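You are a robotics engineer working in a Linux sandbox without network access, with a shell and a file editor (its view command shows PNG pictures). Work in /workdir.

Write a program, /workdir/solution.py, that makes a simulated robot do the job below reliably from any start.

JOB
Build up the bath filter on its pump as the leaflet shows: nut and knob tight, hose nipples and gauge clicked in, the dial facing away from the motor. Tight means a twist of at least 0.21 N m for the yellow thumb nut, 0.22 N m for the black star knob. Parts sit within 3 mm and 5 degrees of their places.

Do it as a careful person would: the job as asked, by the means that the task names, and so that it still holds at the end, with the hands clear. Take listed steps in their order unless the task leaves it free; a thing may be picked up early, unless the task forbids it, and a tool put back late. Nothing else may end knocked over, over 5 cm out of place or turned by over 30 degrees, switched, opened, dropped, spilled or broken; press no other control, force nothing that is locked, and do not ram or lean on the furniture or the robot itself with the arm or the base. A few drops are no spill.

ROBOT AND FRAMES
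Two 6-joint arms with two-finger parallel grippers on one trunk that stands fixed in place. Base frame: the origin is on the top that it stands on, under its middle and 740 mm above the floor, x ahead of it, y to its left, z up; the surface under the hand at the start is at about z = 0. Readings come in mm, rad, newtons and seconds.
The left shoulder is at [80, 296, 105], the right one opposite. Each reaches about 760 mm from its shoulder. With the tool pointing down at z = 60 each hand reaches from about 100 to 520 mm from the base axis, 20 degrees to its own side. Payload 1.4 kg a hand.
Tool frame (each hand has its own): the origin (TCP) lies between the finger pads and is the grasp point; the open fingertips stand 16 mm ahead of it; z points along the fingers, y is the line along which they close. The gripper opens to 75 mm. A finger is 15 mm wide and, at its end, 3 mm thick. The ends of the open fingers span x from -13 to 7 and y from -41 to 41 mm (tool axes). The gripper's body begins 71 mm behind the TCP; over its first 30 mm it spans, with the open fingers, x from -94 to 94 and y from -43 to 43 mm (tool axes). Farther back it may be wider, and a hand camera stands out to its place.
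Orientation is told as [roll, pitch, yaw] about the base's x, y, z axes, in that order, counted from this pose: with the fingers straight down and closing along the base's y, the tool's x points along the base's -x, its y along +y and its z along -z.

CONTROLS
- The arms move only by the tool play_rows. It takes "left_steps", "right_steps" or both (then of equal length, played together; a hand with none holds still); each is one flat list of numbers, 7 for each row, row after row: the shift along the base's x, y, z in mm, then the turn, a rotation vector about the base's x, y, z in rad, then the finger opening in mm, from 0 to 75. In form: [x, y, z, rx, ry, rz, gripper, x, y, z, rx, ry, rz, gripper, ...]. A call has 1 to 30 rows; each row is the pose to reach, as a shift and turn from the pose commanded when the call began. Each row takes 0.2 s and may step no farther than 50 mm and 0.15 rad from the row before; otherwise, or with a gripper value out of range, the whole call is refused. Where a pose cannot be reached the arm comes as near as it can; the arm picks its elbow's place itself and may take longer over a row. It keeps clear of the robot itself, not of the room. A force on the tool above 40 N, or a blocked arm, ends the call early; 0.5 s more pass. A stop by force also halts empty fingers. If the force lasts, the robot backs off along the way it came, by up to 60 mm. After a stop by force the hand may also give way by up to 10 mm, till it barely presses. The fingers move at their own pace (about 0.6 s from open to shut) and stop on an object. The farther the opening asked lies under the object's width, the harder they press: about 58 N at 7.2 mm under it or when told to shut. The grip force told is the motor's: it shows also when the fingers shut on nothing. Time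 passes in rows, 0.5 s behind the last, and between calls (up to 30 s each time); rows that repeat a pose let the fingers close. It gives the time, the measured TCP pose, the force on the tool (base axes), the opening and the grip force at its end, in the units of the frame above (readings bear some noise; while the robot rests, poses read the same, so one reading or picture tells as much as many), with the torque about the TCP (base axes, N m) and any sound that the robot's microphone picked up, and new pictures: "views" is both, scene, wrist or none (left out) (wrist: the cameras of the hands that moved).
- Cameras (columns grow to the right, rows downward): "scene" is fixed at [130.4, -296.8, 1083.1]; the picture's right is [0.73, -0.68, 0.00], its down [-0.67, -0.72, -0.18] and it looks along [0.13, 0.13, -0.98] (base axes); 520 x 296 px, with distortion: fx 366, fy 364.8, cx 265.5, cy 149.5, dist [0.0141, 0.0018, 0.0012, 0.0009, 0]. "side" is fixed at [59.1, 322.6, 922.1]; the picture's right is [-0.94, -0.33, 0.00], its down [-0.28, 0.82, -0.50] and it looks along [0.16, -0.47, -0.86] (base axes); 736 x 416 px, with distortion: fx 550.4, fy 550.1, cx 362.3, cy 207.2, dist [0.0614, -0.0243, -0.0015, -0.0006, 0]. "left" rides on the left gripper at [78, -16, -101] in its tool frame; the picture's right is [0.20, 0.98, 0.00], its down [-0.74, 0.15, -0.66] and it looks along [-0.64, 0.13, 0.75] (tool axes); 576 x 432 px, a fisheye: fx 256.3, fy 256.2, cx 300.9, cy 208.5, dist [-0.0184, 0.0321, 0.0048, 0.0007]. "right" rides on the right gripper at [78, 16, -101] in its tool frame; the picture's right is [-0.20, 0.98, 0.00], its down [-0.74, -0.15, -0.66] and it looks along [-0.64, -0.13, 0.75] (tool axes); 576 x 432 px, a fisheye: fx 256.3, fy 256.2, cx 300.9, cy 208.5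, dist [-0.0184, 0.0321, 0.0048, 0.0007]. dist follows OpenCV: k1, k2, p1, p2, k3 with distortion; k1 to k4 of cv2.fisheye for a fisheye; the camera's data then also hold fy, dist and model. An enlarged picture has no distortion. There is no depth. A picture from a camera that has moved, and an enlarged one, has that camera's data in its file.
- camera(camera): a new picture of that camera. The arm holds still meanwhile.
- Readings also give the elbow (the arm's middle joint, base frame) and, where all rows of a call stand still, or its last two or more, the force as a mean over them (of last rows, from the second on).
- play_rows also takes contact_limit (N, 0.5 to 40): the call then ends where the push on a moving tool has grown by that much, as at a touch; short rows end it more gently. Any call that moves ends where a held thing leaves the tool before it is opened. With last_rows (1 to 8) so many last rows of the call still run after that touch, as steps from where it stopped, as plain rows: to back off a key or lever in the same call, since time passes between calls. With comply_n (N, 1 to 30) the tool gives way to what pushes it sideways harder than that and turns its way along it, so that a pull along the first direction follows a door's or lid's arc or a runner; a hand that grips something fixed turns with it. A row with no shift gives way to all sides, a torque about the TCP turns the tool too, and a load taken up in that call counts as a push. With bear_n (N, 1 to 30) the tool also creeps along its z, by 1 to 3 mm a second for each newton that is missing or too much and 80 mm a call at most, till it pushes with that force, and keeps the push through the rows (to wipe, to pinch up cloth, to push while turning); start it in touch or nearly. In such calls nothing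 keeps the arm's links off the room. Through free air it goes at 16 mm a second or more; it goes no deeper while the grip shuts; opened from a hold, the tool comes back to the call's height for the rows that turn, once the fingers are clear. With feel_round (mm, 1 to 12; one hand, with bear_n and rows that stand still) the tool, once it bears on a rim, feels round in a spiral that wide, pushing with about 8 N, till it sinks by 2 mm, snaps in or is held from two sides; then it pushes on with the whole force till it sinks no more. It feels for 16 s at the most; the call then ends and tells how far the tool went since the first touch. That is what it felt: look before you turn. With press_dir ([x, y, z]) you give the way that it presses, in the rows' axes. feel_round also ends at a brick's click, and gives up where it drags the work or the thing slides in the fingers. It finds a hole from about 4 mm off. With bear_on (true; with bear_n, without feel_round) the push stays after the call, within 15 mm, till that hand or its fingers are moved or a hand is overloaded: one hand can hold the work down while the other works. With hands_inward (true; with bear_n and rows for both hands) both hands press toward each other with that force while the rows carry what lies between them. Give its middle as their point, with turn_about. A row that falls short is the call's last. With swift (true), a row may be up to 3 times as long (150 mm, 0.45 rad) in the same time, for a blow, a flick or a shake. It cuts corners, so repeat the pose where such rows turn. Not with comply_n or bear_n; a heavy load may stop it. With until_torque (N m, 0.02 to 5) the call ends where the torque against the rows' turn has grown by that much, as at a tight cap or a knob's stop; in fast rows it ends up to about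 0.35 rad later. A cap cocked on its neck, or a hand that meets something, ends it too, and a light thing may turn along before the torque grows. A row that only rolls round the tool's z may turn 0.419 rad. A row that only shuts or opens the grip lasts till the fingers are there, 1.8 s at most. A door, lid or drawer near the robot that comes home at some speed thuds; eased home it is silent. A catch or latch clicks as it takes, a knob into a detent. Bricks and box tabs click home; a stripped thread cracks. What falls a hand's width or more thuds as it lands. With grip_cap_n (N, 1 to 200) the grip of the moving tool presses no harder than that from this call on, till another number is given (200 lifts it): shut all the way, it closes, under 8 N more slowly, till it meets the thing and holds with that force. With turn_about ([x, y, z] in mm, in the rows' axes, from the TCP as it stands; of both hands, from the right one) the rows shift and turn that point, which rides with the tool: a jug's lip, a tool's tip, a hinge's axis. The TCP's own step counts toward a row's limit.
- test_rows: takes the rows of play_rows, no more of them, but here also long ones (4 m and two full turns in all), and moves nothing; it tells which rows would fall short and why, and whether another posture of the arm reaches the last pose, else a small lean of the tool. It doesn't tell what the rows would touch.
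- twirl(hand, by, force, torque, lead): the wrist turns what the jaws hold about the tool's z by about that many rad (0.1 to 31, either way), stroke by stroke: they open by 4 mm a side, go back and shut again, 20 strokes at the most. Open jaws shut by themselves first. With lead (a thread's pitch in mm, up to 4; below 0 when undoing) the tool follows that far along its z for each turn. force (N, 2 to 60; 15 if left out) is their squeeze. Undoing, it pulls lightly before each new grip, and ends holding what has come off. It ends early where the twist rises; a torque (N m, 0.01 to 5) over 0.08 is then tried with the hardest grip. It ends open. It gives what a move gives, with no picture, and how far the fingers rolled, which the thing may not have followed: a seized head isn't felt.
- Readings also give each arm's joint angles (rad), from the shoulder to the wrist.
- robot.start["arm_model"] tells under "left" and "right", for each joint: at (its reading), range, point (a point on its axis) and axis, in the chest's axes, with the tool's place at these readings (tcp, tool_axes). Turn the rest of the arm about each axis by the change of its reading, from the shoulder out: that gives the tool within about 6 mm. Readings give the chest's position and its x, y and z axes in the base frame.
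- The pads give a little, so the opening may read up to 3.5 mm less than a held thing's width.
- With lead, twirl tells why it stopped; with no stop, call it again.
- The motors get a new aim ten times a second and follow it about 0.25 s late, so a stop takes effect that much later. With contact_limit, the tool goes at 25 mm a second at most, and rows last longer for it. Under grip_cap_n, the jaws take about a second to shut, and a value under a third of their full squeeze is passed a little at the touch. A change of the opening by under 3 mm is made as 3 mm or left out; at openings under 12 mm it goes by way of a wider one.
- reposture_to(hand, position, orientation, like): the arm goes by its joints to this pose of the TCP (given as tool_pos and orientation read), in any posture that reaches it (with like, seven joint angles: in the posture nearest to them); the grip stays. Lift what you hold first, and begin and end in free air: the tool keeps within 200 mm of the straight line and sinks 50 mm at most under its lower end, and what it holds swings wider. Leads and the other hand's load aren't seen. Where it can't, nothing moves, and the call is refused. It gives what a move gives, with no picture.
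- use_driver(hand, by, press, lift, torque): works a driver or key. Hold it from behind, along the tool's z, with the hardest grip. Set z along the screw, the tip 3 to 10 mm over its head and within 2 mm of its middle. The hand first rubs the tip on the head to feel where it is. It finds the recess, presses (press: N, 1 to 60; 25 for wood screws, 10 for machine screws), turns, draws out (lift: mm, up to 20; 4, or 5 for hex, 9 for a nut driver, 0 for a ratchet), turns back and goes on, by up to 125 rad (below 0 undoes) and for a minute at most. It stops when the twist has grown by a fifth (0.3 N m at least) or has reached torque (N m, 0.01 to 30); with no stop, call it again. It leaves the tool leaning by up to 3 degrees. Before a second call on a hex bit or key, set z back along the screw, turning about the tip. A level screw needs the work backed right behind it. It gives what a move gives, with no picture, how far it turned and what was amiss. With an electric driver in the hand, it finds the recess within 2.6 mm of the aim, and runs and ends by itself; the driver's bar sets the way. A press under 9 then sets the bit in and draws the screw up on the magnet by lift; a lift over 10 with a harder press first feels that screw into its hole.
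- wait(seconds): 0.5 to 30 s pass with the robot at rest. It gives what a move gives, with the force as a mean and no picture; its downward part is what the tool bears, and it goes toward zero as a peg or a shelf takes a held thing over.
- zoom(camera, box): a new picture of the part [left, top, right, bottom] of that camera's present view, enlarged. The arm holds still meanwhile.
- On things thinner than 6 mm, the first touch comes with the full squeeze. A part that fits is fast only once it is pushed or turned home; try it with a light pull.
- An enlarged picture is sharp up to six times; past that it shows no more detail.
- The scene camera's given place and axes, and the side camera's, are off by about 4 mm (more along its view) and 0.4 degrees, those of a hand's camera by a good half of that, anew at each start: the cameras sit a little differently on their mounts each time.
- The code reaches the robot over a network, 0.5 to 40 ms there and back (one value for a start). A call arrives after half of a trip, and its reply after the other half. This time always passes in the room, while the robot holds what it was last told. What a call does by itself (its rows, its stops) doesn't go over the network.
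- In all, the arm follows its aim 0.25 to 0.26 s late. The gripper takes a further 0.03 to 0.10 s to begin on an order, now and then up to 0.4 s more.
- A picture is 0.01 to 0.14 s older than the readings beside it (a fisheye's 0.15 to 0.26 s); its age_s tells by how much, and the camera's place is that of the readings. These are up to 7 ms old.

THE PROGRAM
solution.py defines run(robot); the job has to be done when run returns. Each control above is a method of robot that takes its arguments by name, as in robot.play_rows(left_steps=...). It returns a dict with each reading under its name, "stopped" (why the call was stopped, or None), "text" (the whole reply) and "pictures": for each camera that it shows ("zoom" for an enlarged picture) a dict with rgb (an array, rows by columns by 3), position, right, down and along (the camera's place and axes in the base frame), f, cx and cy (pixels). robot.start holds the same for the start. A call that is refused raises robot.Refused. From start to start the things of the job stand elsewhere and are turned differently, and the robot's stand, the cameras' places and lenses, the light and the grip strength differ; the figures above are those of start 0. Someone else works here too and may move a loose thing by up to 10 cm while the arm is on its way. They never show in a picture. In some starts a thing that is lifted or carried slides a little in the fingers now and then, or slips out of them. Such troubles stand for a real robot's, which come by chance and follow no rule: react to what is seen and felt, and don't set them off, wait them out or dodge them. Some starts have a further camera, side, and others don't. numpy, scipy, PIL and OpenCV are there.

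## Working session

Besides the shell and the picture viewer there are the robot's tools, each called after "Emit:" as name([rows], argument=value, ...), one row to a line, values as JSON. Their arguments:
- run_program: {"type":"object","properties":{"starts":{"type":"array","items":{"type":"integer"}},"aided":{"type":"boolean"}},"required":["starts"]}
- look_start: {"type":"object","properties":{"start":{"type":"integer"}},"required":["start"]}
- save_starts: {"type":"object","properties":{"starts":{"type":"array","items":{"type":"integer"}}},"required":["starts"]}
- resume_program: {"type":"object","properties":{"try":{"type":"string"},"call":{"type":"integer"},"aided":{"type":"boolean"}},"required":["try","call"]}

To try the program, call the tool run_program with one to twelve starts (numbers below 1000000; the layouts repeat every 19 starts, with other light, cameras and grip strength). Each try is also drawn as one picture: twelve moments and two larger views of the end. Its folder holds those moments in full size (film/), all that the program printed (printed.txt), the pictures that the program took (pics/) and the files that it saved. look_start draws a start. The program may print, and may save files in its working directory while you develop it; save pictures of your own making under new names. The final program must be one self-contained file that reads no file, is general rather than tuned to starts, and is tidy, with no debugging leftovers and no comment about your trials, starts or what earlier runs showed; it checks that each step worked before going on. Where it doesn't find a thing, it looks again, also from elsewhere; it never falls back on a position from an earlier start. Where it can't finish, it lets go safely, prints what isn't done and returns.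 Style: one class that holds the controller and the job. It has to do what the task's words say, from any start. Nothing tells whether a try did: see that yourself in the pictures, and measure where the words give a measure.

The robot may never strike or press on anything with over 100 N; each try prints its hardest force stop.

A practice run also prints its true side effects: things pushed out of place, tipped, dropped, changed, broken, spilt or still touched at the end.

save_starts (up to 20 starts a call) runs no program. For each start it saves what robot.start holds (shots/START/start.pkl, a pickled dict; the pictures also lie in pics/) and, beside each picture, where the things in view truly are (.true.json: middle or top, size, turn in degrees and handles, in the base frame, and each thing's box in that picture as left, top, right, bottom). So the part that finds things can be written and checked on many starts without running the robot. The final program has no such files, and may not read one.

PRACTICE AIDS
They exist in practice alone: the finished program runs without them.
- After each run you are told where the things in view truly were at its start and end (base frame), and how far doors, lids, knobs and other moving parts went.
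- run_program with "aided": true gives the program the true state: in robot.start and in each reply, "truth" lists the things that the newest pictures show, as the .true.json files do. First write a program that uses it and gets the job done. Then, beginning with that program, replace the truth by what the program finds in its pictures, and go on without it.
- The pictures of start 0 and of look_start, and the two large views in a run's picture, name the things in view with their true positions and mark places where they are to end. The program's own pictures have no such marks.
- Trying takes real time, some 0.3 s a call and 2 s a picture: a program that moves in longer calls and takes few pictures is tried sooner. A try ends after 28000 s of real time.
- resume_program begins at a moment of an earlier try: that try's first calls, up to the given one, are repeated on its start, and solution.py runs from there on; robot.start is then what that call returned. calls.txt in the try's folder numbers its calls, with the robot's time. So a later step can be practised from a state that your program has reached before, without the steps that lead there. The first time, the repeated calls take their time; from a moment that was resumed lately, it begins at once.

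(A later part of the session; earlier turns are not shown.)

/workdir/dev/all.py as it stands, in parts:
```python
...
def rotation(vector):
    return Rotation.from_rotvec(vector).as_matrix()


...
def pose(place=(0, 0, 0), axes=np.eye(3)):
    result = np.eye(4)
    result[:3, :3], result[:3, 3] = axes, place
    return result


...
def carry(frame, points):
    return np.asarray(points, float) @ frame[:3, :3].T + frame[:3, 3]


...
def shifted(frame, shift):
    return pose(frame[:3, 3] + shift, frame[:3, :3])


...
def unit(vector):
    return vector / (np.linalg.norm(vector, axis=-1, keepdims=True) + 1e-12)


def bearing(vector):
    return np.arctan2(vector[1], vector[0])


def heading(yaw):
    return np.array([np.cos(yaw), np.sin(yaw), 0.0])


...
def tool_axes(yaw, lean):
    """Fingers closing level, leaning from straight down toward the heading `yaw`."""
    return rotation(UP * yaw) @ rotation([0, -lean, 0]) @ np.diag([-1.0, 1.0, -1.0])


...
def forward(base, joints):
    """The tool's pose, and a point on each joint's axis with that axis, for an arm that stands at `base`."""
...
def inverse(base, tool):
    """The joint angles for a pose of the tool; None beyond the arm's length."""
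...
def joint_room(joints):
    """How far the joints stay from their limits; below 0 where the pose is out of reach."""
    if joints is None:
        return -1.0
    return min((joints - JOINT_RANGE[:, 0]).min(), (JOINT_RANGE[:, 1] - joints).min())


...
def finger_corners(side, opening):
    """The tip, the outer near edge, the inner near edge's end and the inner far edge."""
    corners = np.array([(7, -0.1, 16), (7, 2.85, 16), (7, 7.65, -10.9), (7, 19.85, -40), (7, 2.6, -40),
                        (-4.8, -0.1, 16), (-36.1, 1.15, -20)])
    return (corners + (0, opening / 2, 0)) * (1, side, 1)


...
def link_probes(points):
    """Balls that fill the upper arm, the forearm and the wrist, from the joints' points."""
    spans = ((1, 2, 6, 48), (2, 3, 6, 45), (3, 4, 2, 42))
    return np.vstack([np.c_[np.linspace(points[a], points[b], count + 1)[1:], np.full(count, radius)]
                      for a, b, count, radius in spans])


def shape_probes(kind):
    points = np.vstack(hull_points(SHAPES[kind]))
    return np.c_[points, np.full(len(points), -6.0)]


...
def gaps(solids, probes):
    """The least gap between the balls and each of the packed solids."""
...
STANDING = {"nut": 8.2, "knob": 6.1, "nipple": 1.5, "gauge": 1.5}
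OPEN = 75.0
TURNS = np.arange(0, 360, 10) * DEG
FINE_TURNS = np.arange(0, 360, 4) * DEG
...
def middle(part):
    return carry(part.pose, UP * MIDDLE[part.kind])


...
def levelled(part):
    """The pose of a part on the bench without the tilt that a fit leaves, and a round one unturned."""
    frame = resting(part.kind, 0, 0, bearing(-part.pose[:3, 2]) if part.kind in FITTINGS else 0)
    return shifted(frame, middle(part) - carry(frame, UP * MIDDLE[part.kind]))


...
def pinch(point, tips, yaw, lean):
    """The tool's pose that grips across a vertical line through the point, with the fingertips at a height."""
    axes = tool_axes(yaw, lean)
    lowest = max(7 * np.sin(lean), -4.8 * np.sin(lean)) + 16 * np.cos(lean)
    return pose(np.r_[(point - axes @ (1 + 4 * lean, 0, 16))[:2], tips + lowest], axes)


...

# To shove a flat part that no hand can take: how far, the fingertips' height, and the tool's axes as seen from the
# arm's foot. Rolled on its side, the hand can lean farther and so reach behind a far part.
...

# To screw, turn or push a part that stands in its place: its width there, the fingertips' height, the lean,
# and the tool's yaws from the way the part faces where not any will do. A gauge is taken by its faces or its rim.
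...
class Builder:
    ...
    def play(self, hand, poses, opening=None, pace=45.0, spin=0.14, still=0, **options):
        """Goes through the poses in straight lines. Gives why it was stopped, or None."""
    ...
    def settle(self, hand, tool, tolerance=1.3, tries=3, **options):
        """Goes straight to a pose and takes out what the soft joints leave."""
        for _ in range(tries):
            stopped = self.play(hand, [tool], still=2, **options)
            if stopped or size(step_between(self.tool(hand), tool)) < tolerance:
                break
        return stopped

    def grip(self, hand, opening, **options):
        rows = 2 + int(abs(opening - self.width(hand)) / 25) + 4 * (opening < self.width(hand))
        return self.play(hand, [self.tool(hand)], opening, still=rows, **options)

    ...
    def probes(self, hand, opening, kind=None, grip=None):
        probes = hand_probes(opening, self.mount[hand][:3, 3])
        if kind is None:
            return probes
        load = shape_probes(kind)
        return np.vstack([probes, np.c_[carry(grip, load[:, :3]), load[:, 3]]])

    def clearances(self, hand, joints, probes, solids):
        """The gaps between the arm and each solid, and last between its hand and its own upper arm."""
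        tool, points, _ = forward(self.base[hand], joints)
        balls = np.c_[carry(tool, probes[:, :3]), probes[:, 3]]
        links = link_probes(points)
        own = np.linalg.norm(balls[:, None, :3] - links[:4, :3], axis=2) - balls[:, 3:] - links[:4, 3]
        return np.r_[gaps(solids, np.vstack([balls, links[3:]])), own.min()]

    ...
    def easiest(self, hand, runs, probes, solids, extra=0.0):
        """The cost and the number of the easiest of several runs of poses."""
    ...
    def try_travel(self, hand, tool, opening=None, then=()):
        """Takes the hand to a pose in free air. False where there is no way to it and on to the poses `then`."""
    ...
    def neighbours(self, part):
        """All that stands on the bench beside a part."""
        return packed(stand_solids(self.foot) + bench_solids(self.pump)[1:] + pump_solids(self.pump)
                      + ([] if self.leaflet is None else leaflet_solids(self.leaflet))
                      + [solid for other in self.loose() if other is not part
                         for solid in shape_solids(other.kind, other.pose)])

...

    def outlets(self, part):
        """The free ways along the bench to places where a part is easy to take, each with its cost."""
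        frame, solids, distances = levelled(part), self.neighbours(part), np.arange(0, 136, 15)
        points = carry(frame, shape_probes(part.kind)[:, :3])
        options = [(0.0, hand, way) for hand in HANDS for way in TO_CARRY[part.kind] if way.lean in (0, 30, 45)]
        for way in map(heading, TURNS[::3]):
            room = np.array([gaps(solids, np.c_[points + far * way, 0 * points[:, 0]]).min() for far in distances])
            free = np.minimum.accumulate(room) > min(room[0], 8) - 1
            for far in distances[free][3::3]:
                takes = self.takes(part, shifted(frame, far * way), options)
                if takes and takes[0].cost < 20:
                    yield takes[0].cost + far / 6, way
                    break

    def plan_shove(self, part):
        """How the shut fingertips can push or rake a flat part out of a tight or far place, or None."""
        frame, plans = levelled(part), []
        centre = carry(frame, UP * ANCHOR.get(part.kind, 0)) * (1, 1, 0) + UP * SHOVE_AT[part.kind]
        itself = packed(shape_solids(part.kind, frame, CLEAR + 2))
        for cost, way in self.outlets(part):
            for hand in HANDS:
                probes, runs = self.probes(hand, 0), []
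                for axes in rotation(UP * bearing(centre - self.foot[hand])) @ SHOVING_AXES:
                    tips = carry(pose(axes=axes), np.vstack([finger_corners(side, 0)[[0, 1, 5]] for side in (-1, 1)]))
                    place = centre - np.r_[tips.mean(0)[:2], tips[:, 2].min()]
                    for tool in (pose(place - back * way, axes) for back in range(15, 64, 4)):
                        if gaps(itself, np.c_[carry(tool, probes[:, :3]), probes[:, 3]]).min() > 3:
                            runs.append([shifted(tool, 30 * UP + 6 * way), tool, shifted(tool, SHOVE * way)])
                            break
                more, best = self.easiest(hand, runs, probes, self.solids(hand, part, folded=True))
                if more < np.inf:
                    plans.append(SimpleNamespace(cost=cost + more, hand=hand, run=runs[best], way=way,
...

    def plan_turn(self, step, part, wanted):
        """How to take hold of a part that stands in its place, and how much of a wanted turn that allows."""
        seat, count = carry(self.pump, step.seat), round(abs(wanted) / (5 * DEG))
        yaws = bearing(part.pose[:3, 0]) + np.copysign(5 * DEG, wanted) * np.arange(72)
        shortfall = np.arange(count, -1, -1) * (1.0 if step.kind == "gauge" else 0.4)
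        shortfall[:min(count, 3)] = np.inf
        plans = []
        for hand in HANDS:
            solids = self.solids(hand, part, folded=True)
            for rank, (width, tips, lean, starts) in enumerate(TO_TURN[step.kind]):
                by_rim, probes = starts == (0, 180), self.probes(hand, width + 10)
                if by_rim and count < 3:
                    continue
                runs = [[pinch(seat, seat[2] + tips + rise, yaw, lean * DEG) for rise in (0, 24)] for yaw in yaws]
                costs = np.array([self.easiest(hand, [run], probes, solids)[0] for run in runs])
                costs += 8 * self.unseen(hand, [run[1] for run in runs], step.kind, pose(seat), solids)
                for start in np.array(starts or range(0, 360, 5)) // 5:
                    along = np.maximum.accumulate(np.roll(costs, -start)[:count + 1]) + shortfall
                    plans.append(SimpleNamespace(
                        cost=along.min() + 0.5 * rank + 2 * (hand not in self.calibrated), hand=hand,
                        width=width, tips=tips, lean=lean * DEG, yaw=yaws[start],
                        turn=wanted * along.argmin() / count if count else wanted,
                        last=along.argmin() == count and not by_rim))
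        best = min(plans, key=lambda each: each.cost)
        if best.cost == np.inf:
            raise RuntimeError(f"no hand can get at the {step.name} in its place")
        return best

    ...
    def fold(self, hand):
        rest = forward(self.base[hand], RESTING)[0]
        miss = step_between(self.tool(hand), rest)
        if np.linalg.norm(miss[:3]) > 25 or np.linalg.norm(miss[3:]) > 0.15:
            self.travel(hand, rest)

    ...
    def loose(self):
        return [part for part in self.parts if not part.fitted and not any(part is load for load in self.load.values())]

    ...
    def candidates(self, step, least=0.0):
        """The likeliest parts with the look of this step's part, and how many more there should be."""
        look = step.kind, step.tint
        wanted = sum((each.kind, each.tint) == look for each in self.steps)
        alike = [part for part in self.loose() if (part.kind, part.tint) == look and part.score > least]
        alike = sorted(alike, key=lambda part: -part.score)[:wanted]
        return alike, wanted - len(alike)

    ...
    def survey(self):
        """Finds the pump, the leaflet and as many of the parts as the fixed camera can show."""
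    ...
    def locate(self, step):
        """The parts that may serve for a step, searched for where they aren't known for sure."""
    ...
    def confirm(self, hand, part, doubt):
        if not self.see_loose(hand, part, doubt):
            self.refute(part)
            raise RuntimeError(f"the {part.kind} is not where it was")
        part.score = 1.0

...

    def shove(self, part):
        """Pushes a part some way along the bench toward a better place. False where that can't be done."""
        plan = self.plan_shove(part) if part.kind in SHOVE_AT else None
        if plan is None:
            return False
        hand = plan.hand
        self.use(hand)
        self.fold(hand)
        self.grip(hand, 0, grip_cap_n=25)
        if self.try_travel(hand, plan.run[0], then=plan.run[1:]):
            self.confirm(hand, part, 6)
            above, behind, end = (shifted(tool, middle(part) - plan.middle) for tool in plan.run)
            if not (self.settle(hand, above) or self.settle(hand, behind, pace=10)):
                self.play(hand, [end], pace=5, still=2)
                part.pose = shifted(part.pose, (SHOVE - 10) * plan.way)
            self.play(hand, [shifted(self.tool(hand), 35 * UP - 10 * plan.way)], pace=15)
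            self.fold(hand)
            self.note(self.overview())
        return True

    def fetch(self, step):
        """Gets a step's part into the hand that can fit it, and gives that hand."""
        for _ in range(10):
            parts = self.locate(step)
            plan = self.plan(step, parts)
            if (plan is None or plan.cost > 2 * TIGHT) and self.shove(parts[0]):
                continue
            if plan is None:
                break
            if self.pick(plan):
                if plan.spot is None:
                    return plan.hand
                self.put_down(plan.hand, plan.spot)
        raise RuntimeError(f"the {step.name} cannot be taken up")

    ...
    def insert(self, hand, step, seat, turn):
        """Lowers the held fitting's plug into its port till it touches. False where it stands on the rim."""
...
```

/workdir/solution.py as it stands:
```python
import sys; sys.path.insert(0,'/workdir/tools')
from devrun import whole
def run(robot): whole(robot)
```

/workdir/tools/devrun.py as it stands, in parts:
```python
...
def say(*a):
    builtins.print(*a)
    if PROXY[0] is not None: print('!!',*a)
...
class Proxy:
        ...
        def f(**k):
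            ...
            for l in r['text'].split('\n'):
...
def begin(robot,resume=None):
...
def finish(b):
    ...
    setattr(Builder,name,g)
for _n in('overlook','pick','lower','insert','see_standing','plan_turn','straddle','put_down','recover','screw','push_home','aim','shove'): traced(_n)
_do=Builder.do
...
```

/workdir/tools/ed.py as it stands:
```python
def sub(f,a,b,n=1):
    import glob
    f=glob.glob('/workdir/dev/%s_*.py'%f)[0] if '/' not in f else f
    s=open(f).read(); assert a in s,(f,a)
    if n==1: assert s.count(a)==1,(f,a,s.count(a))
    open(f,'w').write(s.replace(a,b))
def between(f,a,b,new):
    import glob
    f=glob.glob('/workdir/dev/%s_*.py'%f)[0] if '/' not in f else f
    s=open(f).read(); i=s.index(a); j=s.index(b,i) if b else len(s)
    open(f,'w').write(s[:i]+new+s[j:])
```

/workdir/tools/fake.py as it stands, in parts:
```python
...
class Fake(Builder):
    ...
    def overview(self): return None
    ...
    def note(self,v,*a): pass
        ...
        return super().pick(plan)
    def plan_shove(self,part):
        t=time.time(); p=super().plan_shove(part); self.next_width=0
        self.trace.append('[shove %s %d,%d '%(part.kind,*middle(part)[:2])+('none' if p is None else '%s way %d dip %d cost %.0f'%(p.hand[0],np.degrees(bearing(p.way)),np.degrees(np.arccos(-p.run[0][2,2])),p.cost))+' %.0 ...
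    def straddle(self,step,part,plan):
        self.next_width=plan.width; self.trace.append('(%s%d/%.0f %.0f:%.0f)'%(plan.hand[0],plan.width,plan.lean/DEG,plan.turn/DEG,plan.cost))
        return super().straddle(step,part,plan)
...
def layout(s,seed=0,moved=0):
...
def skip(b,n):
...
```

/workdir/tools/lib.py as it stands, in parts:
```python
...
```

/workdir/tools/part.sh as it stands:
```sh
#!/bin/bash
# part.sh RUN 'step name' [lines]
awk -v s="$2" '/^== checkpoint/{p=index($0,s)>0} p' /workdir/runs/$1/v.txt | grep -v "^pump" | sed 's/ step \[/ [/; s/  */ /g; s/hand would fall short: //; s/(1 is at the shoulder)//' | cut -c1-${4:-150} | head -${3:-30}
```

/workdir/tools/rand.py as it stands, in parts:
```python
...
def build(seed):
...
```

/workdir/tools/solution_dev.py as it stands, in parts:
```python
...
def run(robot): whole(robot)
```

```bash
cd /workdir && python - <<'E'
import sys; sys.path.insert(0,'tools')
from ed import *
between('p6','    def outlets(','    def plan_turn(','''    def outlets(self, part):
        """The free shifts along the bench that bring a part where it is easy to take, each with its cost."""
        frame, solids, distances = levelled(part), self.neighbours(part), np.arange(0, 226, 15)
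        points = carry(frame, shape_probes(part.kind)[:, :3])
        options = [(0.0, hand, way) for hand in HANDS for way in TO_CARRY[part.kind] if way.lean in (0, 30, 45)]
        for way in map(heading, TURNS[::2]):
            room = np.array([gaps(solids, np.c_[points + far * way, 0 * points[:, 0]]).min() for far in distances])
            free = np.minimum.accumulate(room) > min(room[0], 8) - 1
            for far in distances[free][3::3]:
                takes = self.takes(part, shifted(frame, far * way), options)
                if takes and takes[0].cost < 20:
                    yield takes[0].cost + far / 8, far * way
                    break

    def plan_drag(self, part):
        """How the shut fingertips, pressed on a flat part, can slide it out of a tight or far place, or None."""
        top = carry(levelled(part), UP * ANCHOR.get(part.kind, 0)) * (1, 1, 0) + UP * HEIGHT[part.kind]
        plans = []
        for cost, shift in self.outlets(part):
            shift *= min(90 / np.linalg.norm(shift), 1)
            for hand in HANDS:
                tools = [pinch(top + DRAG_AT[part.kind] * unit(shift), top[2], bearing(top - self.foot[hand])
                               + turn * DEG, lean * DEG)
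                         for turn in (0, -10, 10, -20, 20, -45, 45, -90, 90) for lean in (-15, 0, 15, 30, 45, 49, 53)]
                runs = [[shifted(tool, 20 * UP + 0.2 * shift), tool, shifted(tool, shift)] for tool in tools]
                more, best = self.easiest(hand, runs, self.probes(hand, 0), self.solids(hand, part, folded=True))
                if more < np.inf:
                    plans.append(SimpleNamespace(cost=cost + more, hand=hand, run=runs[best], shift=shift))
        return min(plans, key=lambda each: each.cost, default=None)

''')
between('p4','# To shove a flat part','# To screw, turn or push a part','')
sub('p4','''OPEN = 75.0
''','''# How far ahead of its middle a flat part is pressed to be dragged
DRAG_AT = {"disc": 14, "nut": 10, "lid": 18, "nipple": 0, "gauge": 10}
OPEN = 75.0
''')
between('p8','    def shove(','    def fetch(','''    def drag(self, part):
        """Slides a part some way along the bench toward a better place. False where that can't be done."""
        plan = self.plan_drag(part) if part.kind in DRAG_AT else None
        if plan is None:
            return False
        hand, anchor = plan.hand, UP * ANCHOR.get(part.kind, 0)
        planned = carry(part.pose, anchor)
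        self.use(hand)
        self.fold(hand)
        self.grip(hand, 0, grip_cap_n=25)
        if self.try_travel(hand, shifted(plan.run[0], 15 * UP), then=plan.run):
            for tool, doubt in zip(plan.run, (6, 1)):
                self.confirm(hand, part, doubt)
                self.settle(hand, shifted(tool, carry(part.pose, anchor) - planned + UP), pace=10)
            down = {"bear_n": 3, "press_dir": [0, 0, -1]}
            self.play(hand, [self.tool(hand)] * 8 + [shifted(self.tool(hand), plan.shift)], pace=5, **down)
            self.play(hand, [shifted(self.tool(hand), 35 * UP)], pace=15)
            self.fold(hand)
            part.pose = shifted(part.pose, plan.shift)
            self.note(self.overview())
        return True

''')
sub('p8','self.shove(parts[0])','self.drag(parts[0])')
sub('/workdir/tools/devrun.py',"'aim','shove')","'aim','drag')")
between('/workdir/tools/fake.py',"    def plan_shove(","    def straddle(self","""    def plan_drag(self,part):
        t=time.time(); p=super().plan_drag(part); self.next_width=0
        self.trace.append('[drag %s %d,%d '%(part.kind,*middle(part)[:2])+('none' if p is None else '%s by %d,%d dip %d cost %.0f'%(p.hand[0],*p.shift[:2],np.degrees(np.arccos(-p.run[0][2,2])),p.cost))+' %.0fs]'%(time.time()-t)); return p
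""")
E
export OMP_NUM_THREADS=1 OPENBLAS_NUM_THREADS=1; cd tools; (timeout 500 python fake.py 10 1 7 & timeout 500 python fake.py 10 2 7; wait)
```

```text
7 [drag gauge 768,232 none 3s] <<gauge: the gauge cannot be taken up>> [drag gauge 768,232 none 3s] <<gauge: the gauge cannot be taken up>> [drag gauge 768,232 none 3s] <<gauge: the gauge cannot be taken up>> [drag gauge 768,232 none 3s] <<gauge: the gauge cannot be taken up>> [drag gauge 768,232 none 3s] <<gauge: the gauge cannot be taken up>> [drag gauge 768,232 none 3s] <<gauge: the gauge cannot be taken up>> <<Not done: gauge, blue nipple, red nipple (the gauge cannot be taken up)>> | t=0 calls 0 cpu 30
7 [drag gauge 768,232 none 4s] <<gauge: the gauge cannot be taken up>> [drag gauge 768,232 none 3s] <<gauge: the gauge cannot be taken up>> [drag gauge 768,232 none 2s] <<gauge: the gauge cannot be taken up>> [drag gauge 768,232 none 3s] <<gauge: the gauge cannot be taken up>> [drag gauge 768,232 none 3s] <<gauge: the gauge cannot be taken up>> [drag gauge 768,232 none 2s] <<gauge: the gauge cannot be taken up>> <<Not done: gauge, blue nipple, red nipple (the gauge cannot be taken up)>> | t=0 calls 0 cpu 30
```

```bash
cd /workdir/tools && cat > t_far.py <<'E'
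from fake import *
b=layout(7); skip(b,10); h='left'
part=[p for p in b.loose() if p.kind=='gauge'][0]
print=builtins.print
O=list(b.outlets(part)); print([(round(c,1),round(np.degrees(bearing(w))),round(np.linalg.norm(w))) for c,w in O])
top = carry(levelled(part), UP * ANCHOR.get(part.kind, 0)) * (1, 1, 0) + UP * HEIGHT[part.kind]
probes=b.probes(h,0); solids=b.solids(h,part,folded=True)
shift=heading(222*DEG)*90
for turn in (-10,0,10,20,30):
  for lean in (49,53,57):
    tool=pinch(top + DRAG_AT[part.kind] * unit(shift), top[2], bearing(top - b.foot[h])+ turn * DEG, lean * DEG); o=[]
    for T in [shifted(tool, 20 * UP + 0.2 * shift), tool, shifted(tool, shift)]:
        q=inverse(b.base[h],T)
        if q is None: o.append('far'); continue
        c=b.clearances(h,q,probes,solids); balls=np.vstack([np.c_[carry(T,probes[:,:3]),probes[:,3]],link_probes(forward(b.base[h],q)[1])[3:]])
        g=[gaps(solids,x[None])[c.argmin()] for x in balls]; k=int(np.argmin(g))
        o.append('e%.2f room %.2f c%.0f(%d) %s'%(q[2],joint_room(q),c.min(),c.argmin(),np.round(probes[k]) if k<len(probes) else 'link%d'%(k-len(probes))))
    print(turn,lean,o)
E
export OMP_NUM_THREADS=1; python t_far.py; cd ..; python tools/montage.py view/a.png 2 1.2 shots/7/pics/*scene.png shots/7/pics/*left.png
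```

```text
[]
-10 49 ['far', 'far', 'e1.06 room 1.02 c25(6) [ 7. -0. 16. -5.]']
-10 53 ['e0.59 room 0.55 c-7(18) [  85.  -17. -109.   18.]', 'far', 'e1.20 room 1.16 c15(6) [  85.  -17. -109.   18.]']
-10 57 ['e0.84 room 0.80 c-12(18) [  85.  -17. -109.   18.]', 'e0.73 room 0.69 c-33(18) [  85.  -17. -109.   18.]', 'e1.32 room 1.23 c5(6) [  85.  -17. -109.   18.]']
0 49 ['far', 'far', 'e1.05 room 1.01 c20(37) [  85.  -17. -109.   18.]']
0 53 ['e0.63 room 0.59 c16(18) [  85.  -17. -109.   18.]', 'e0.44 room 0.40 c-5(18) [  85.  -17. -109.   18.]', 'e1.20 room 1.16 c15(37) [  85.  -17. -109.   18.]']
0 57 ['e0.87 room 0.83 c11(18) [  85.  -17. -109.   18.]', 'e0.77 room 0.73 c-10(18) [  85.  -17. -109.   18.]', 'e1.32 room 1.23 c5(6) [  85.  -17. -109.   18.]']
10 49 ['far', 'far', 'e0.99 room 0.95 c7(37) [  85.  -17. -109.   18.]']
10 53 ['e0.55 room 0.51 c20(18) link0', 'far', 'e1.14 room 1.10 c-3(37) [  85.  -17. -109.   18.]']
10 57 ['e0.82 room 0.78 c25(6) [  85.  -17. -109.   18.]', 'e0.72 room 0.68 c5(6) [  85.  -17. -109.   18.]', 'e1.27 room 1.20 c-12(37) [  85.  -17. -109.   18.]']
20 49 ['far', 'far', 'e0.86 room 0.82 c4(36) [  85.  -17. -109.   18.]']
20 53 ['far', 'far', 'e1.03 room 0.99 c-6(36) [  85.  -17. -109.   18.]']
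20 57 ['e0.67 room 0.63 c25(6) [  85.  -17. -109.   18.]', 'e0.54 room 0.50 c5(6) [  85.  -17. -109.   18.]', 'e1.16 room 1.07 c-14(36) [  85.  -17. -109.   18.]']
30 49 ['far', 'far', 'e0.62 room 0.58 c5(36) [  85.  -17. -109.   18.]']
30 53 ['far', 'far', 'e0.83 room 0.79 c-5(36) [  85.  -17. -109.   18.]']
30 57 ['far', 'far', 'e0.99 room 0.91 c-13(36) [  85.  -17. -109.   18.]']
```

View /workdir/view/a.png

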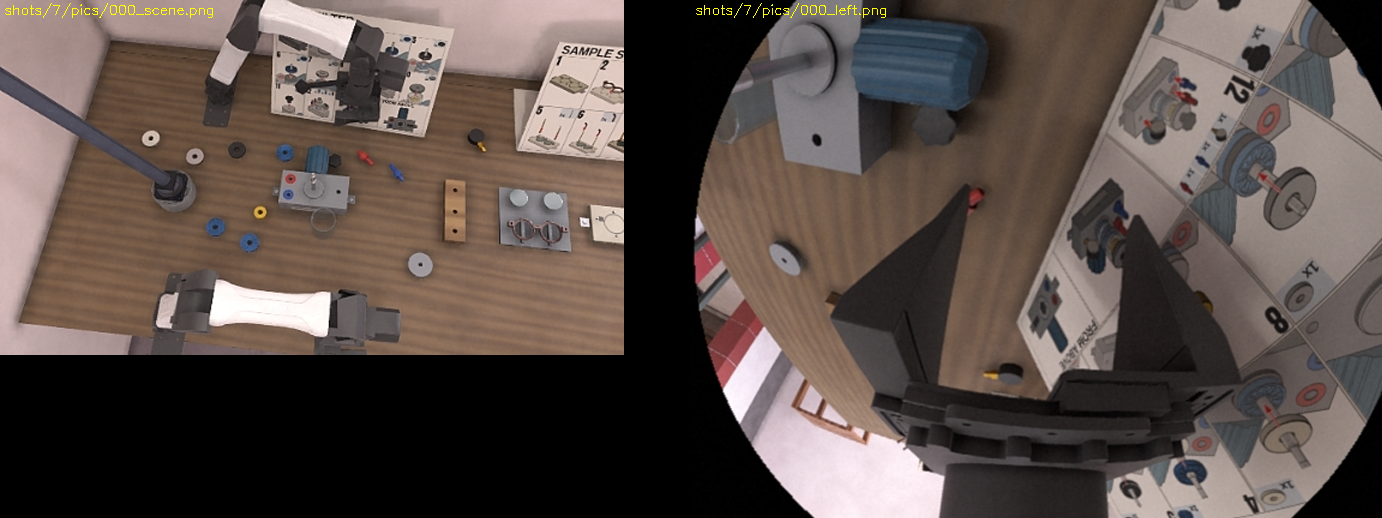

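```bash
cd /workdir && python - <<'E'
import sys; sys.path.insert(0,'tools')
from ed import *
between('p6','    def outlets(','    def plan_turn(','''    def outlets(self, part):
        """The free shifts along the bench that give a part more room or an easier reach, each with its gain."""
        solids, points = self.neighbours(part), carry(levelled(part), shape_probes(part.kind)[:, :3])
        for way in map(heading, TURNS[::2]):
            shifts = np.outer(np.arange(0, 91, 15), way)
            room = np.array([gaps(solids, np.c_[points + shift, 0 * points[:, 0]]).min() for shift in shifts])
            reach = np.min([np.linalg.norm(middle(part) + shifts - foot, axis=1) for foot in self.foot.values()], 0)
            ease = np.minimum(room, 45) / 2 - np.abs(reach - np.clip(reach, 220, 500)) / 5
            for k in (3, 6):
                if room[:k + 1].min() > min(room[0], 8) - 1 and ease[k] > ease[0] + 4:
                    yield ease[k] - ease[0], shifts[k]

    def plan_drag(self, part):
        """How the shut fingertips, pressed on a flat part, can slide it out of a tight or far place, or None."""
        top = carry(levelled(part), UP * ANCHOR.get(part.kind, 0)) * (1, 1, 0) + UP * HEIGHT[part.kind]
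        corners, plans = np.vstack([finger_corners(side, 0) for side in (-1, 1)]), []
        for hand in HANDS:
            probes, solids = self.probes(hand, 0), self.solids(hand, part, folded=True)
            tools = [pose(axes=axes) for axes in rotation(UP * bearing(top - self.foot[hand])) @ DRAGGING_AXES]
            tools = [shifted(tool, top - min(carry(tool, corners), key=lambda corner: corner[2])) for tool in tools]
            for gain, shift in self.outlets(part):
                runs = [[shifted(tool, DRAG_AT[part.kind] * unit(shift) + way)
                         for way in (20 * UP + 0.2 * shift, 0, shift)] for tool in tools]
                cost, best = self.easiest(hand, runs, probes, solids)
                if cost < np.inf:
                    plans.append(SimpleNamespace(cost=cost / 2 - gain, hand=hand, run=runs[best], shift=shift))
        return min(plans, key=lambda each: each.cost, default=None)

''')
sub('p4','''# How far ahead of its middle a flat part is pressed to be dragged
DRAG_AT = {"disc": 14, "nut": 10, "lid": 18, "nipple": 0, "gauge": 10}
''','')
sub('p4','''# To screw, turn or push a part''','''# To drag a flat part that no hand can take: how far ahead of its middle it is pressed, and the tool's axes as seen
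# from the arm's foot. Rolled, the hand can lean farther before its camera meets the bench.

DRAG_AT = {"disc": 14, "nut": 10, "lid": 18, "nipple": 0, "gauge": 9}
DRAGGING_AXES = np.array([tool_axes(turn * DEG, lean * DEG) @ rotation(UP * roll * DEG)
                          for turn in (0, -12, 12, -45, 45, -90, 90)
                          for lean, roll in [(lean, 0) for lean in (-15, 0, 15, 30, 45)]
                          + [(lean, roll) for lean in (48, 55) for roll in (-55, -30, 30, 55)]])

# To screw, turn or push a part''')
E
export OMP_NUM_THREADS=1 OPENBLAS_NUM_THREADS=1; cd tools; (timeout 500 python fake.py 10 1 7 & timeout 500 python fake.py 10 2 7; wait)
```

```text
7 [drag gauge 768,232 l by -84,-30 dip 55 cost -6 2s] [drag gauge 683,200 l by -68,-57 dip 45 cost -12 0s] l38*:11 l30:2 (l20/20 20:14) l32:2 (l11/30 0:3) l15*:10 r40:3 (l11/30 0:2) | t=259 calls 117 cpu 32
7 [drag gauge 768,232 l by -84,-30 dip 55 cost -6 2s] l38*:23 l30:4 (l20/20 20:14) l32:2 (l11/30 0:3) l15*:10 r40:3 (l11/30 0:2) | t=241 calls 110 cpu 32
```

```bash
cd /workdir && cat > tools/exp3.py <<'E'
"""Survey, then drags."""
from devrun import *
def go(robot):
    import traceback
    b,p=begin(robot)
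    try:
        b.survey(); say('missing',[s.name for s in b.steps if b.candidates(s,SURE)[1]],'t',b.state['t'])
        g=b.locate(STEPS[10])[0]
        if min(np.linalg.norm(middle(g)-f) for f in b.foot.values())>680:
            b.steps=b.steps[10:11]; b.survey=lambda:None; b.build()
        else:
            for st in (STEPS[0],STEPS[8],STEPS[11],STEPS[10]):
                part=b.locate(st)[0]; m=middle(part)
                def outlets(part):
                    solids, points = b.neighbours(part), carry(levelled(part), shape_probes(part.kind)[:, :3])
                    for way in map(heading,TURNS[::4]):
                        if min(gaps(solids,np.c_[points+way*d,0*points[:,0]]).min() for d in (15,30,45))>12: yield 0,45*way
                b.outlets=outlets; pl=b.plan_drag(part)
                if pl is None: continue
                b.drag(part); q=min(b.loose(),key=lambda q:np.linalg.norm(middle(q)-m-pl.shift))
                say(st.name,'dip',round(np.degrees(np.arccos(-pl.run[0][2,2]))),'wanted',pl.shift[:2].round(),'got',(middle(q)-m)[:2].round(),q.kind)
    except Exception: say(traceback.format_exc()[-900:])
    b.__dict__.pop('survey',None); b.__dict__.pop('outlets',None); finish(b)
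E
printf "import sys; sys.path.insert(0,'/workdir/tools')\nfrom exp3 import go\ndef run(robot): go(robot)\n" > solution.py
export OMP_NUM_THREADS=1 OPENBLAS_NUM_THREADS=1; cd tools; nohup nice -n 19 python rand.py 0 40 > /tmp/r1.txt 2>&1 &
sleep 3
```

```text
(no output)
```

Emit:
run_program(starts=[7,26,45,41,56,52])

```text
start 7: the program ran to its end; ended at 632 s after 335 calls; force stops 0; side effects: none; picture: runs/029_start7/film.png
truly, at the start (base frame, mm): blue filter grid middle [207.0, -108.0, 4.0], turned -51.0 degrees; white filter disc middle [-101.0, 144.0, 4.0], turned -6.0 degrees; blue filter grid middle [261.0, 143.0, 4.0], turned 122.0 degrees; black carbon disc middle [133.0, 138.0, 4.0], turned -75.0 degrees; blue filter grid middle [117.0, -78.0, 4.0], turned 72.0 degrees; steel press plate middle [27.0, 105.0, 4.0], turned -58.0 degrees; clear filter sleeve middle [383.0, -50.0, 40.0], turned -133.0 degrees; grey filter lid middle [626.0, -117.0, 7.0], turned 152.0 degrees; yellow thumb nut middle [223.0, -30.0, 7.0], turned 99.0 degrees; black star knob middle [395.0, 127.0, 15.0], turned 12.0 degrees; red hose nipple middle [474.0, 151.0, 9.0], turned 46.0 degrees; blue hose nipple middle [558.0, 117.0, 9.0], turned -145.0 degrees; pressure gauge middle [768.0, 232.0, 10.0], turned -152.0 degrees; filter leaflet middle [423.0, 340.0, 133.0], turned -4.0 degrees; fittings holder middle [705.0, 28.0, 12.0], turned 0.0 degrees
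truly, at the end (base frame, mm): blue filter grid middle [207.0, -108.0, 4.0], turned -51.0 degrees; white filter disc middle [-101.0, 144.0, 4.0], turned -6.0 degrees; blue filter grid middle [261.0, 143.0, 4.0], turned 122.0 degrees; black carbon disc middle [133.0, 138.0, 4.0], turned -75.0 degrees; blue filter grid middle [117.0, -78.0, 4.0], turned 72.0 degrees; steel press plate middle [27.0, 105.0, 4.0], turned -58.0 degrees; clear filter sleeve middle [383.0, -50.0, 40.0], turned -133.0 degrees; grey filter lid middle [626.0, -117.0, 7.0], turned 152.0 degrees; yellow thumb nut middle [223.0, -30.0, 7.0], turned 99.0 degrees; black star knob middle [395.0, 127.0, 15.0], turned 12.0 degrees; red hose nipple middle [474.0, 151.0, 9.0], turned 46.0 degrees; blue hose nipple middle [558.0, 117.0, 9.0], turned -145.0 degrees; pressure gauge middle [755.0, 221.0, 15.0], turned 130.0 degrees; filter leaflet middle [423.0, 340.0, 133.0], turned -4.0 degrees
missing [] t 24.7
gauge: the gauge is not where it was
gauge: the gauge is not where it was
gauge: the gauge is not where it was
gauge: the gauge is not to be seen
gauge: the gauge is not to be seen
gauge: the gauge is not to be seen
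Not done: gauge (the gauge is not to be seen)

start 26: the program ran to its end; ended at 496 s after 318 calls; force stops 0; side effects: none; picture: runs/029_start26/film.png
truly, at the start (base frame, mm): blue filter grid middle [207.0, -108.0, 4.0], turned -51.0 degrees; white filter disc middle [-101.0, 144.0, 4.0], turned -6.0 degrees; blue filter grid middle [261.0, 143.0, 4.0], turned 122.0 degrees; black carbon disc middle [133.0, 138.0, 4.0], turned -75.0 degrees; blue filter grid middle [117.0, -78.0, 4.0], turned 72.0 degrees; steel press plate middle [27.0, 105.0, 4.0], turned -58.0 degrees; clear filter sleeve middle [383.0, -50.0, 40.0], turned -133.0 degrees; grey filter lid middle [626.0, -117.0, 7.0], turned 152.0 degrees; yellow thumb nut middle [223.0, -30.0, 7.0], turned 99.0 degrees; black star knob middle [395.0, 127.0, 15.0], turned 12.0 degrees; red hose nipple middle [474.0, 151.0, 9.0], turned 46.0 degrees; blue hose nipple middle [558.0, 117.0, 9.0], turned -145.0 degrees; pressure gauge middle [768.0, 232.0, 10.0], turned -152.0 degrees; filter leaflet middle [423.0, 339.0, 133.0], turned -4.0 degrees; fittings holder middle [705.0, 28.0, 12.0], turned 0.0 degrees
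truly, at the end (base frame, mm): blue filter grid middle [207.0, -108.0, 4.0], turned -51.0 degrees; white filter disc middle [-101.0, 144.0, 4.0], turned -6.0 degrees; blue filter grid middle [261.0, 143.0, 4.0], turned 122.0 degrees; black carbon disc middle [133.0, 138.0, 4.0], turned -75.0 degrees; blue filter grid middle [117.0, -78.0, 4.0], turned 72.0 degrees; steel press plate middle [27.0, 105.0, 4.0], turned -58.0 degrees; clear filter sleeve middle [383.0, -50.0, 40.0], turned -133.0 degrees; grey filter lid middle [626.0, -117.0, 7.0], turned 152.0 degrees; yellow thumb nut middle [223.0, -30.0, 7.0], turned 99.0 degrees; black star knob middle [395.0, 127.0, 15.0], turned 12.0 degrees; red hose nipple middle [474.0, 151.0, 9.0], turned 46.0 degrees; blue hose nipple middle [558.0, 117.0, 9.0], turned -145.0 degrees; pressure gauge middle [757.0, 228.0, 15.0], turned 144.0 degrees; filter leaflet middle [423.0, 339.0, 133.0], turned -4.0 degrees
missing [] t 28.2
gauge: the gauge is not where it was
gauge: the gauge is not where it was
gauge: the right arm was held up: it fell short
gauge: the right arm was held up: it fell short
gauge: the right arm was held up: it fell short
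gauge: the right arm was held up: it fell short
Not done: gauge (the right arm was held up: it fell short)
The right arm is not put away: the right arm was held up: it fell short

start 45: the program ran to its end; ended at 674 s after 420 calls; force stops 0; side effects: none; picture: runs/029_start45/film.png
truly, at the start (base frame, mm): blue filter grid middle [207.0, -108.0, 4.0], turned -51.0 degrees; white filter disc middle [-101.0, 144.0, 4.0], turned -6.0 degrees; blue filter grid middle [261.0, 143.0, 4.0], turned 122.0 degrees; black carbon disc middle [133.0, 138.0, 4.0], turned -75.0 degrees; blue filter grid middle [117.0, -78.0, 4.0], turned 72.0 degrees; steel press plate middle [27.0, 105.0, 4.0], turned -58.0 degrees; clear filter sleeve middle [383.0, -50.0, 40.0], turned -133.0 degrees; grey filter lid middle [626.0, -117.0, 7.0], turned 152.0 degrees; yellow thumb nut middle [223.0, -30.0, 7.0], turned 99.0 degrees; black star knob middle [395.0, 127.0, 15.0], turned 12.0 degrees; red hose nipple middle [474.0, 151.0, 9.0], turned 46.0 degrees; blue hose nipple middle [558.0, 117.0, 9.0], turned -145.0 degrees; pressure gauge middle [768.0, 232.0, 10.0], turned -152.0 degrees; filter leaflet middle [423.0, 340.0, 133.0], turned -4.0 degrees; fittings holder middle [705.0, 28.0, 12.0], turned 0.0 degrees
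truly, at the end (base frame, mm): blue filter grid middle [207.0, -108.0, 4.0], turned -51.0 degrees; white filter disc middle [-101.0, 144.0, 4.0], turned -6.0 degrees; blue filter grid middle [261.0, 143.0, 4.0], turned 122.0 degrees; black carbon disc middle [133.0, 138.0, 4.0], turned -75.0 degrees; blue filter grid middle [117.0, -78.0, 4.0], turned 72.0 degrees; steel press plate middle [27.0, 105.0, 4.0], turned -58.0 degrees; clear filter sleeve middle [383.0, -50.0, 40.0], turned -133.0 degrees; grey filter lid middle [626.0, -117.0, 7.0], turned 152.0 degrees; yellow thumb nut middle [223.0, -30.0, 7.0], turned 99.0 degrees; black star knob middle [395.0, 127.0, 15.0], turned 12.0 degrees; red hose nipple middle [474.0, 151.0, 9.0], turned 46.0 degrees; blue hose nipple middle [558.0, 117.0, 9.0], turned -145.0 degrees; pressure gauge middle [758.0, 220.0, 15.0], turned 136.0 degrees; filter leaflet middle [423.0, 340.0, 133.0], turned -4.0 degrees
missing [] t 26.6
gauge: the gauge is not where it was
gauge: the gauge is not to be seen
gauge: the gauge is not to be seen
gauge: the gauge is not to be seen
gauge: the gauge is not to be seen
gauge: the gauge is not to be seen
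Not done: gauge (the gauge is not to be seen)

start 41: the program ran to its end; ended at 220 s after 184 calls; force stops 0; side effects: none; picture: runs/029_start41/film.png
truly, at the start (base frame, mm): blue filter grid middle [149.0, 512.0, 4.0], turned 116.0 degrees; white filter disc middle [219.0, 598.0, 4.0], turned -10.0 degrees; blue filter grid middle [309.0, 415.0, 4.0], turned -38.0 degrees; black carbon disc middle [211.0, 304.0, 4.0], turned 105.0 degrees; blue filter grid middle [396.0, 356.0, 4.0], turned -14.0 degrees; steel press plate middle [125.0, 418.0, 4.0], turned -35.0 degrees; clear filter sleeve middle [209.0, 189.0, 40.0], turned 115.0 degrees; grey filter lid middle [373.0, 3.0, 7.0], turned 121.0 degrees; yellow thumb nut middle [366.0, 268.0, 7.0], turned -26.0 degrees; black star knob middle [246.0, 38.0, 15.0], turned -92.0 degrees; red hose nipple middle [364.0, 133.0, 9.0], turned -48.0 degrees; blue hose nipple middle [186.0, 58.0, 9.0], turned 135.0 degrees; pressure gauge middle [91.0, 135.0, 10.0], turned -93.0 degrees; green lens middle [328.0, -313.0, 23.0], turned -90.0 degrees; green lens middle [328.0, -397.0, 23.0], turned -90.0 degrees; filter leaflet middle [559.0, 220.0, 133.0], turned -91.0 degrees
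truly, at the end (base frame, mm): blue filter grid middle [149.0, 512.0, 4.0], turned 116.0 degrees; white filter disc middle [219.0, 598.0, 4.0], turned -10.0 degrees; blue filter grid middle [274.0, 401.0, 4.0], turned -38.0 degrees; black carbon disc middle [211.0, 304.0, 4.0], turned 105.0 degrees; blue filter grid middle [396.0, 356.0, 4.0], turned -14.0 degrees; steel press plate middle [125.0, 418.0, 4.0], turned -35.0 degrees; clear filter sleeve middle [209.0, 189.0, 40.0], turned 115.0 degrees; grey filter lid middle [410.0, -31.0, 7.0], turned 122.0 degrees; yellow thumb nut middle [366.0, 268.0, 7.0], turned -26.0 degrees; black star knob middle [246.0, 38.0, 15.0], turned -92.0 degrees; red hose nipple middle [364.0, 133.0, 9.0], turned -48.0 degrees; blue hose nipple middle [174.0, 70.0, 9.0], turned 138.0 degrees; pressure gauge middle [90.0, 128.0, 10.0], turned -96.0 degrees; spectacle frame middle [247.0, -355.0, 24.0], turned -90.0 degrees; green lens middle [328.0, -313.0, 23.0], turned -90.0 degrees; lens board middle [283.0, -355.0, 11.0], turned -90.0 degrees
missing [] t 56.1
first blue grid dip 0 wanted [-42. -15.] got [-30. -19.] disc
lid dip 30 wanted [ 34. -29.] got [ 36. -34.] lid
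blue nipple dip 0 wanted [-22.  39.] got [-10.  12.] nipple
gauge dip 55 wanted [  8. -44.] got [-2. -7.] gauge

start 56: the program ran to its end; ended at 100 s after 82 calls; force stops 0; side effects: none; picture: runs/029_start56/film.png
truly, at the start (base frame, mm): blue filter grid middle [317.0, 501.0, 4.0], turned -136.0 degrees; white filter disc middle [228.0, 454.0, 4.0], turned 30.0 degrees; blue filter grid middle [398.0, 255.0, 4.0], turned 52.0 degrees; black carbon disc middle [272.0, 356.0, 4.0], turned 167.0 degrees; blue filter grid middle [71.0, 524.0, 4.0], turned 105.0 degrees; steel press plate middle [262.0, 654.0, 4.0], turned -105.0 degrees; clear filter sleeve middle [136.0, 98.0, 40.0], turned -15.0 degrees; grey filter lid middle [505.0, -117.0, 7.0], turned 129.0 degrees; yellow thumb nut middle [126.0, 186.0, 7.0], turned 177.0 degrees; black star knob middle [78.0, -137.0, 15.0], turned -179.0 degrees; red hose nipple middle [125.0, -202.0, 9.0], turned -86.0 degrees; blue hose nipple middle [25.0, 89.0, 9.0], turned -162.0 degrees; pressure gauge middle [274.0, 52.0, 10.0], turned 22.0 degrees; green lens middle [328.0, -313.0, 23.0], turned -90.0 degrees; green lens middle [328.0, -397.0, 23.0], turned -90.0 degrees; lens board middle [283.0, -355.0, 11.0], turned -90.0 degrees
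truly, at the end (base frame, mm): blue filter grid middle [306.0, 438.0, 4.0], turned -122.0 degrees; white filter disc middle [228.0, 454.0, 4.0], turned 30.0 degrees; blue filter grid middle [398.0, 255.0, 4.0], turned 52.0 degrees; black carbon disc middle [272.0, 356.0, 4.0], turned 167.0 degrees; blue filter grid middle [71.0, 524.0, 4.0], turned 105.0 degrees; steel press plate middle [262.0, 654.0, 4.0], turned -105.0 degrees; clear filter sleeve middle [136.0, 98.0, 40.0], turned -15.0 degrees; grey filter lid middle [505.0, -117.0, 7.0], turned 129.0 degrees; yellow thumb nut middle [126.0, 186.0, 7.0], turned 177.0 degrees; black star knob middle [78.0, -137.0, 15.0], turned -179.0 degrees; red hose nipple middle [125.0, -202.0, 9.0], turned -86.0 degrees; blue hose nipple middle [25.0, 89.0, 9.0], turned -162.0 degrees; pressure gauge middle [274.0, 52.0, 10.0], turned 22.0 degrees; spectacle frame middle [247.0, -355.0, 24.0], turned -90.0 degrees; green lens middle [328.0, -313.0, 23.0], turned -90.0 degrees; lens board middle [283.0, -355.0, 11.0], turned -90.0 degrees
missing [] t 60.9
Traceback (most recent call last):
  File "/workdir/tools/exp3.py", line 20, in go
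    b.drag(part); q=min(b.loose(),key=lambda q:np.linalg.norm(middle(q)-m-pl.shift))
    ~~~~~~^^^^^^
  File "/workdir/tools/devrun.py", line 100, in g
    r=f(self,*a,**k)
  File "/workdir/dev/all.py", line 1845, in drag
    self.confirm(hand, part, doubt)
    ~~~~~~~~~~~~^^^^^^^^^^^^^^^^^^^
  File "/workdir/dev/all.py", line 1760, in confirm
    raise RuntimeError(f"the {part.kind} is not where it was")
RuntimeError: the disc is not where it was

start 52: the program ran to its end; ended at 200 s after 137 calls; force stops 0; side effects: none; picture: runs/029_start52/film.png
truly, at the start (base frame, mm): blue filter grid middle [134.0, 142.0, 4.0], turned -180.0 degrees; white filter disc middle [382.0, 89.0, 4.0], turned -81.0 degrees; blue filter grid middle [231.0, 44.0, 4.0], turned 98.0 degrees; black carbon disc middle [479.0, 172.0, 4.0], turned 64.0 degrees; blue filter grid middle [307.0, 109.0, 4.0], turned 158.0 degrees; steel press plate middle [209.0, -93.0, 4.0], turned -72.0 degrees; clear filter sleeve middle [197.0, -240.0, 40.0], turned -174.0 degrees; grey filter lid middle [353.0, -314.0, 7.0], turned 43.0 degrees; yellow thumb nut middle [174.0, -169.0, 7.0], turned -84.0 degrees; black star knob middle [296.0, -423.0, 15.0], turned 114.0 degrees; red hose nipple middle [126.0, -375.0, 9.0], turned 144.0 degrees; blue hose nipple middle [137.0, -441.0, 9.0], turned 70.0 degrees; pressure gauge middle [418.0, -475.0, 10.0], turned -120.0 degrees; filter leaflet middle [543.0, -189.0, 133.0], turned -90.0 degrees; fittings holder middle [278.0, -555.0, 12.0], turned -90.0 degrees; green lens middle [328.0, -713.0, 23.0], turned -90.0 degrees
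truly, at the end (base frame, mm): blue filter grid middle [134.0, 142.0, 4.0], turned -180.0 degrees; white filter disc middle [382.0, 89.0, 4.0], turned -81.0 degrees; blue filter grid middle [212.0, 11.0, 4.0], turned 98.0 degrees; black carbon disc middle [479.0, 172.0, 4.0], turned 64.0 degrees; blue filter grid middle [307.0, 109.0, 4.0], turned 158.0 degrees; steel press plate middle [209.0, -93.0, 4.0], turned -72.0 degrees; clear filter sleeve middle [197.0, -240.0, 40.0], turned -174.0 degrees; grey filter lid middle [360.0, -315.0, 7.0], turned 42.0 degrees; yellow thumb nut middle [174.0, -169.0, 7.0], turned -84.0 degrees; black star knob middle [296.0, -423.0, 15.0], turned 114.0 degrees; red hose nipple middle [126.0, -375.0, 9.0], turned 144.0 degrees; blue hose nipple middle [136.0, -444.0, 9.0], turned -100.0 degrees; pressure gauge middle [386.0, -463.0, 10.0], turned -120.0 degrees; fittings holder middle [278.0, -555.0, 12.0], turned -90.0 degrees; filter leaflet middle [543.0, -189.0, 133.0], turned -90.0 degrees
missing [] t 45.8
first blue grid dip 0 wanted [-23. -39.] got [-30. -30.] disc
lid dip 48 wanted [45.  0.] got [40.  2.] lid
blue nipple dip 15 wanted [-42. -15.] got [-0. -3.] nipple
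gauge dip 0 wanted [-42.  15.] got [-33.  13.] gauge
```

```bash
cd /workdir; cat /tmp/r1.txt | cut -c1-300; sh tools/part.sh 029_start7 gauge 24 170 | grep -v ^parts; cat tools/calls.py tools/show.py; grep -n "drag\|PLAN\|!!\|STOP" runs/029_start26/v.txt | head -12 | cut -c1-200
```

```text
0 L7 OK  | max 24.0 t=508 cpu 139
1 L9 OK  | max 16.0 t=474 cpu 68
2 L0 OK  | max 17.0 t=453 cpu 75
3 L0 OK  | max 18.0 t=504 cpu 67
4 L14 OK  | max 14.0 t=501 cpu 76
5 L13 OK  | max 14.0 t=439 cpu 52
6 L8 OK  | max 15.0 t=469 cpu 43
7 L0 OK  | max 17.0 t=539 cpu 699
8 L14 OK  | max 15.0 t=442 cpu 58
9 L8 OK  | max 13.0 t=465 cpu 68
10 L16 OK  | max 27.0 t=524 cpu 58
11 L2 OK  | max 15.0 t=498 cpu 60
== checkpoint 18 t=24.7 gauge
PLAN none gauge
 [22] fit0 see_fingers [ 2.03 -1.38 -1.7 ] [-0.15 0.22 -0. ] sup 0.98 n 122 sur 1.5
 [23] fit1 see_pump [14.57 2.55 2.98] [ 1.89 -2.64 -1.37] sup 0.98 n 254 sur 2.2
 [26] fit2 see_pump [ 0.62 -0.56 -1.96] [-0. -0.28 -0.16] sup 0.98 n 257 sur 1.8
 [29] fit3 see_pump [-1.29 -0.49 1.07] [ 0.06 0.15 -0.18] sup 0.97 n 238 sur 2.0
 [35] fit4 see_loose gauge [-0.7 -5.14 0.25] [ 0.5 -0.67 -1.75] sup 0.68 n 171 sur 0.8
 [39] fit5 see_loose gauge [-1.3 0.58 0.56] [-0.13 0.46 0.85] sup 0.72 n 170 sur 1.1
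 [50] t=79 drag -> True
PLAN none gauge
 [54] fit6 see_loose gauge [10.46 -1.69 1.66] [ 0.42 -0.64 5.2 ] sup 0.25 n 174 sur 2.2
!! gauge: the gauge is not where it was
 [64] t=104 recover -> None
PLAN none gauge
 [69] fit7 see_loose gauge [ 0.35 -2.62 -1.5 ] [ -0.06 0.09 -10.92] sup 0.27 n 172 sur 2.2
!! gauge: the gauge is not where it was
 [79] t=132 recover -> None
import sys,pickle,numpy as np
np.set_printoptions(precision=2,suppress=True,linewidth=200)
r=sys.argv[1]; a,b=int(sys.argv[2]),int(sys.argv[3])
L=pickle.load(open(f'/workdir/runs/{r}/log.pkl','rb'))['log']
st={}
for n,name,k,rep in L:
    prev=st; st=st|rep
    if a<=n<=b and name!='zoom':
        h='left' if 'left_steps' in k else 'right' if 'right_steps' in k else None
        if h is None: print(n,name,k); continue
        rows=np.array(k[h+'_steps']).reshape(-1,7)
        d=np.array(st[h+'_tool_pos'])-prev[h+'_tool_pos'] if prev else 0
        print(n,h,len(rows),'asked',rows[-1],'went',d,'at',st[h+'_tool_pos'],'F',st[h+'_force'],'w',st[h+'_grip_width'],{x:y for x,y in k.items() if 'steps' not in x},(rep.get('stopped') or '')[:60], rep.get('heard') or '')
"""show.py RUN k1 k2 ... : montage of fit overlays"""
import sys,cv2,numpy as np
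T=[];run=None
for a in sys.argv[1:]:
    if '_' in a: run=a; continue
    im=cv2.imread(f'/workdir/runs/{run}/f{int(a):03d}.jpg'); h=min(im.shape[:2]); o=(im.shape[1]-h)//2
    im=cv2.resize(im,(380,int(380*im.shape[0]/im.shape[1])),interpolation=cv2.INTER_AREA); t=np.zeros((380,380,3),np.uint8); t[:min(380,im.shape[0])]=im[:380]
    cv2.putText(t,run[-2:]+':'+a,(4,16),0,.55,(0,255,255),2); T.append(t)
while len(T)%4 and len(T)>4: T.append(0*T[0])
cv2.imwrite('/workdir/view/a.png',np.vstack([np.hstack(T[k:k+4]) for k in range(0,len(T),4)]))
5:!! missing [] t 28.2
7:PLAN none gauge
16:  [68] t=85 drag -> True
17:PLAN none gauge
22:  [94] t=122 drag -> True
23:PLAN none gauge
28:  [118] t=156 drag -> True
29:PLAN none gauge
31:!! gauge: the gauge is not where it was
59:PLAN none gauge
61:!! gauge: the gauge is not where it was
73:!! gauge: the right arm was held up: it fell short
```

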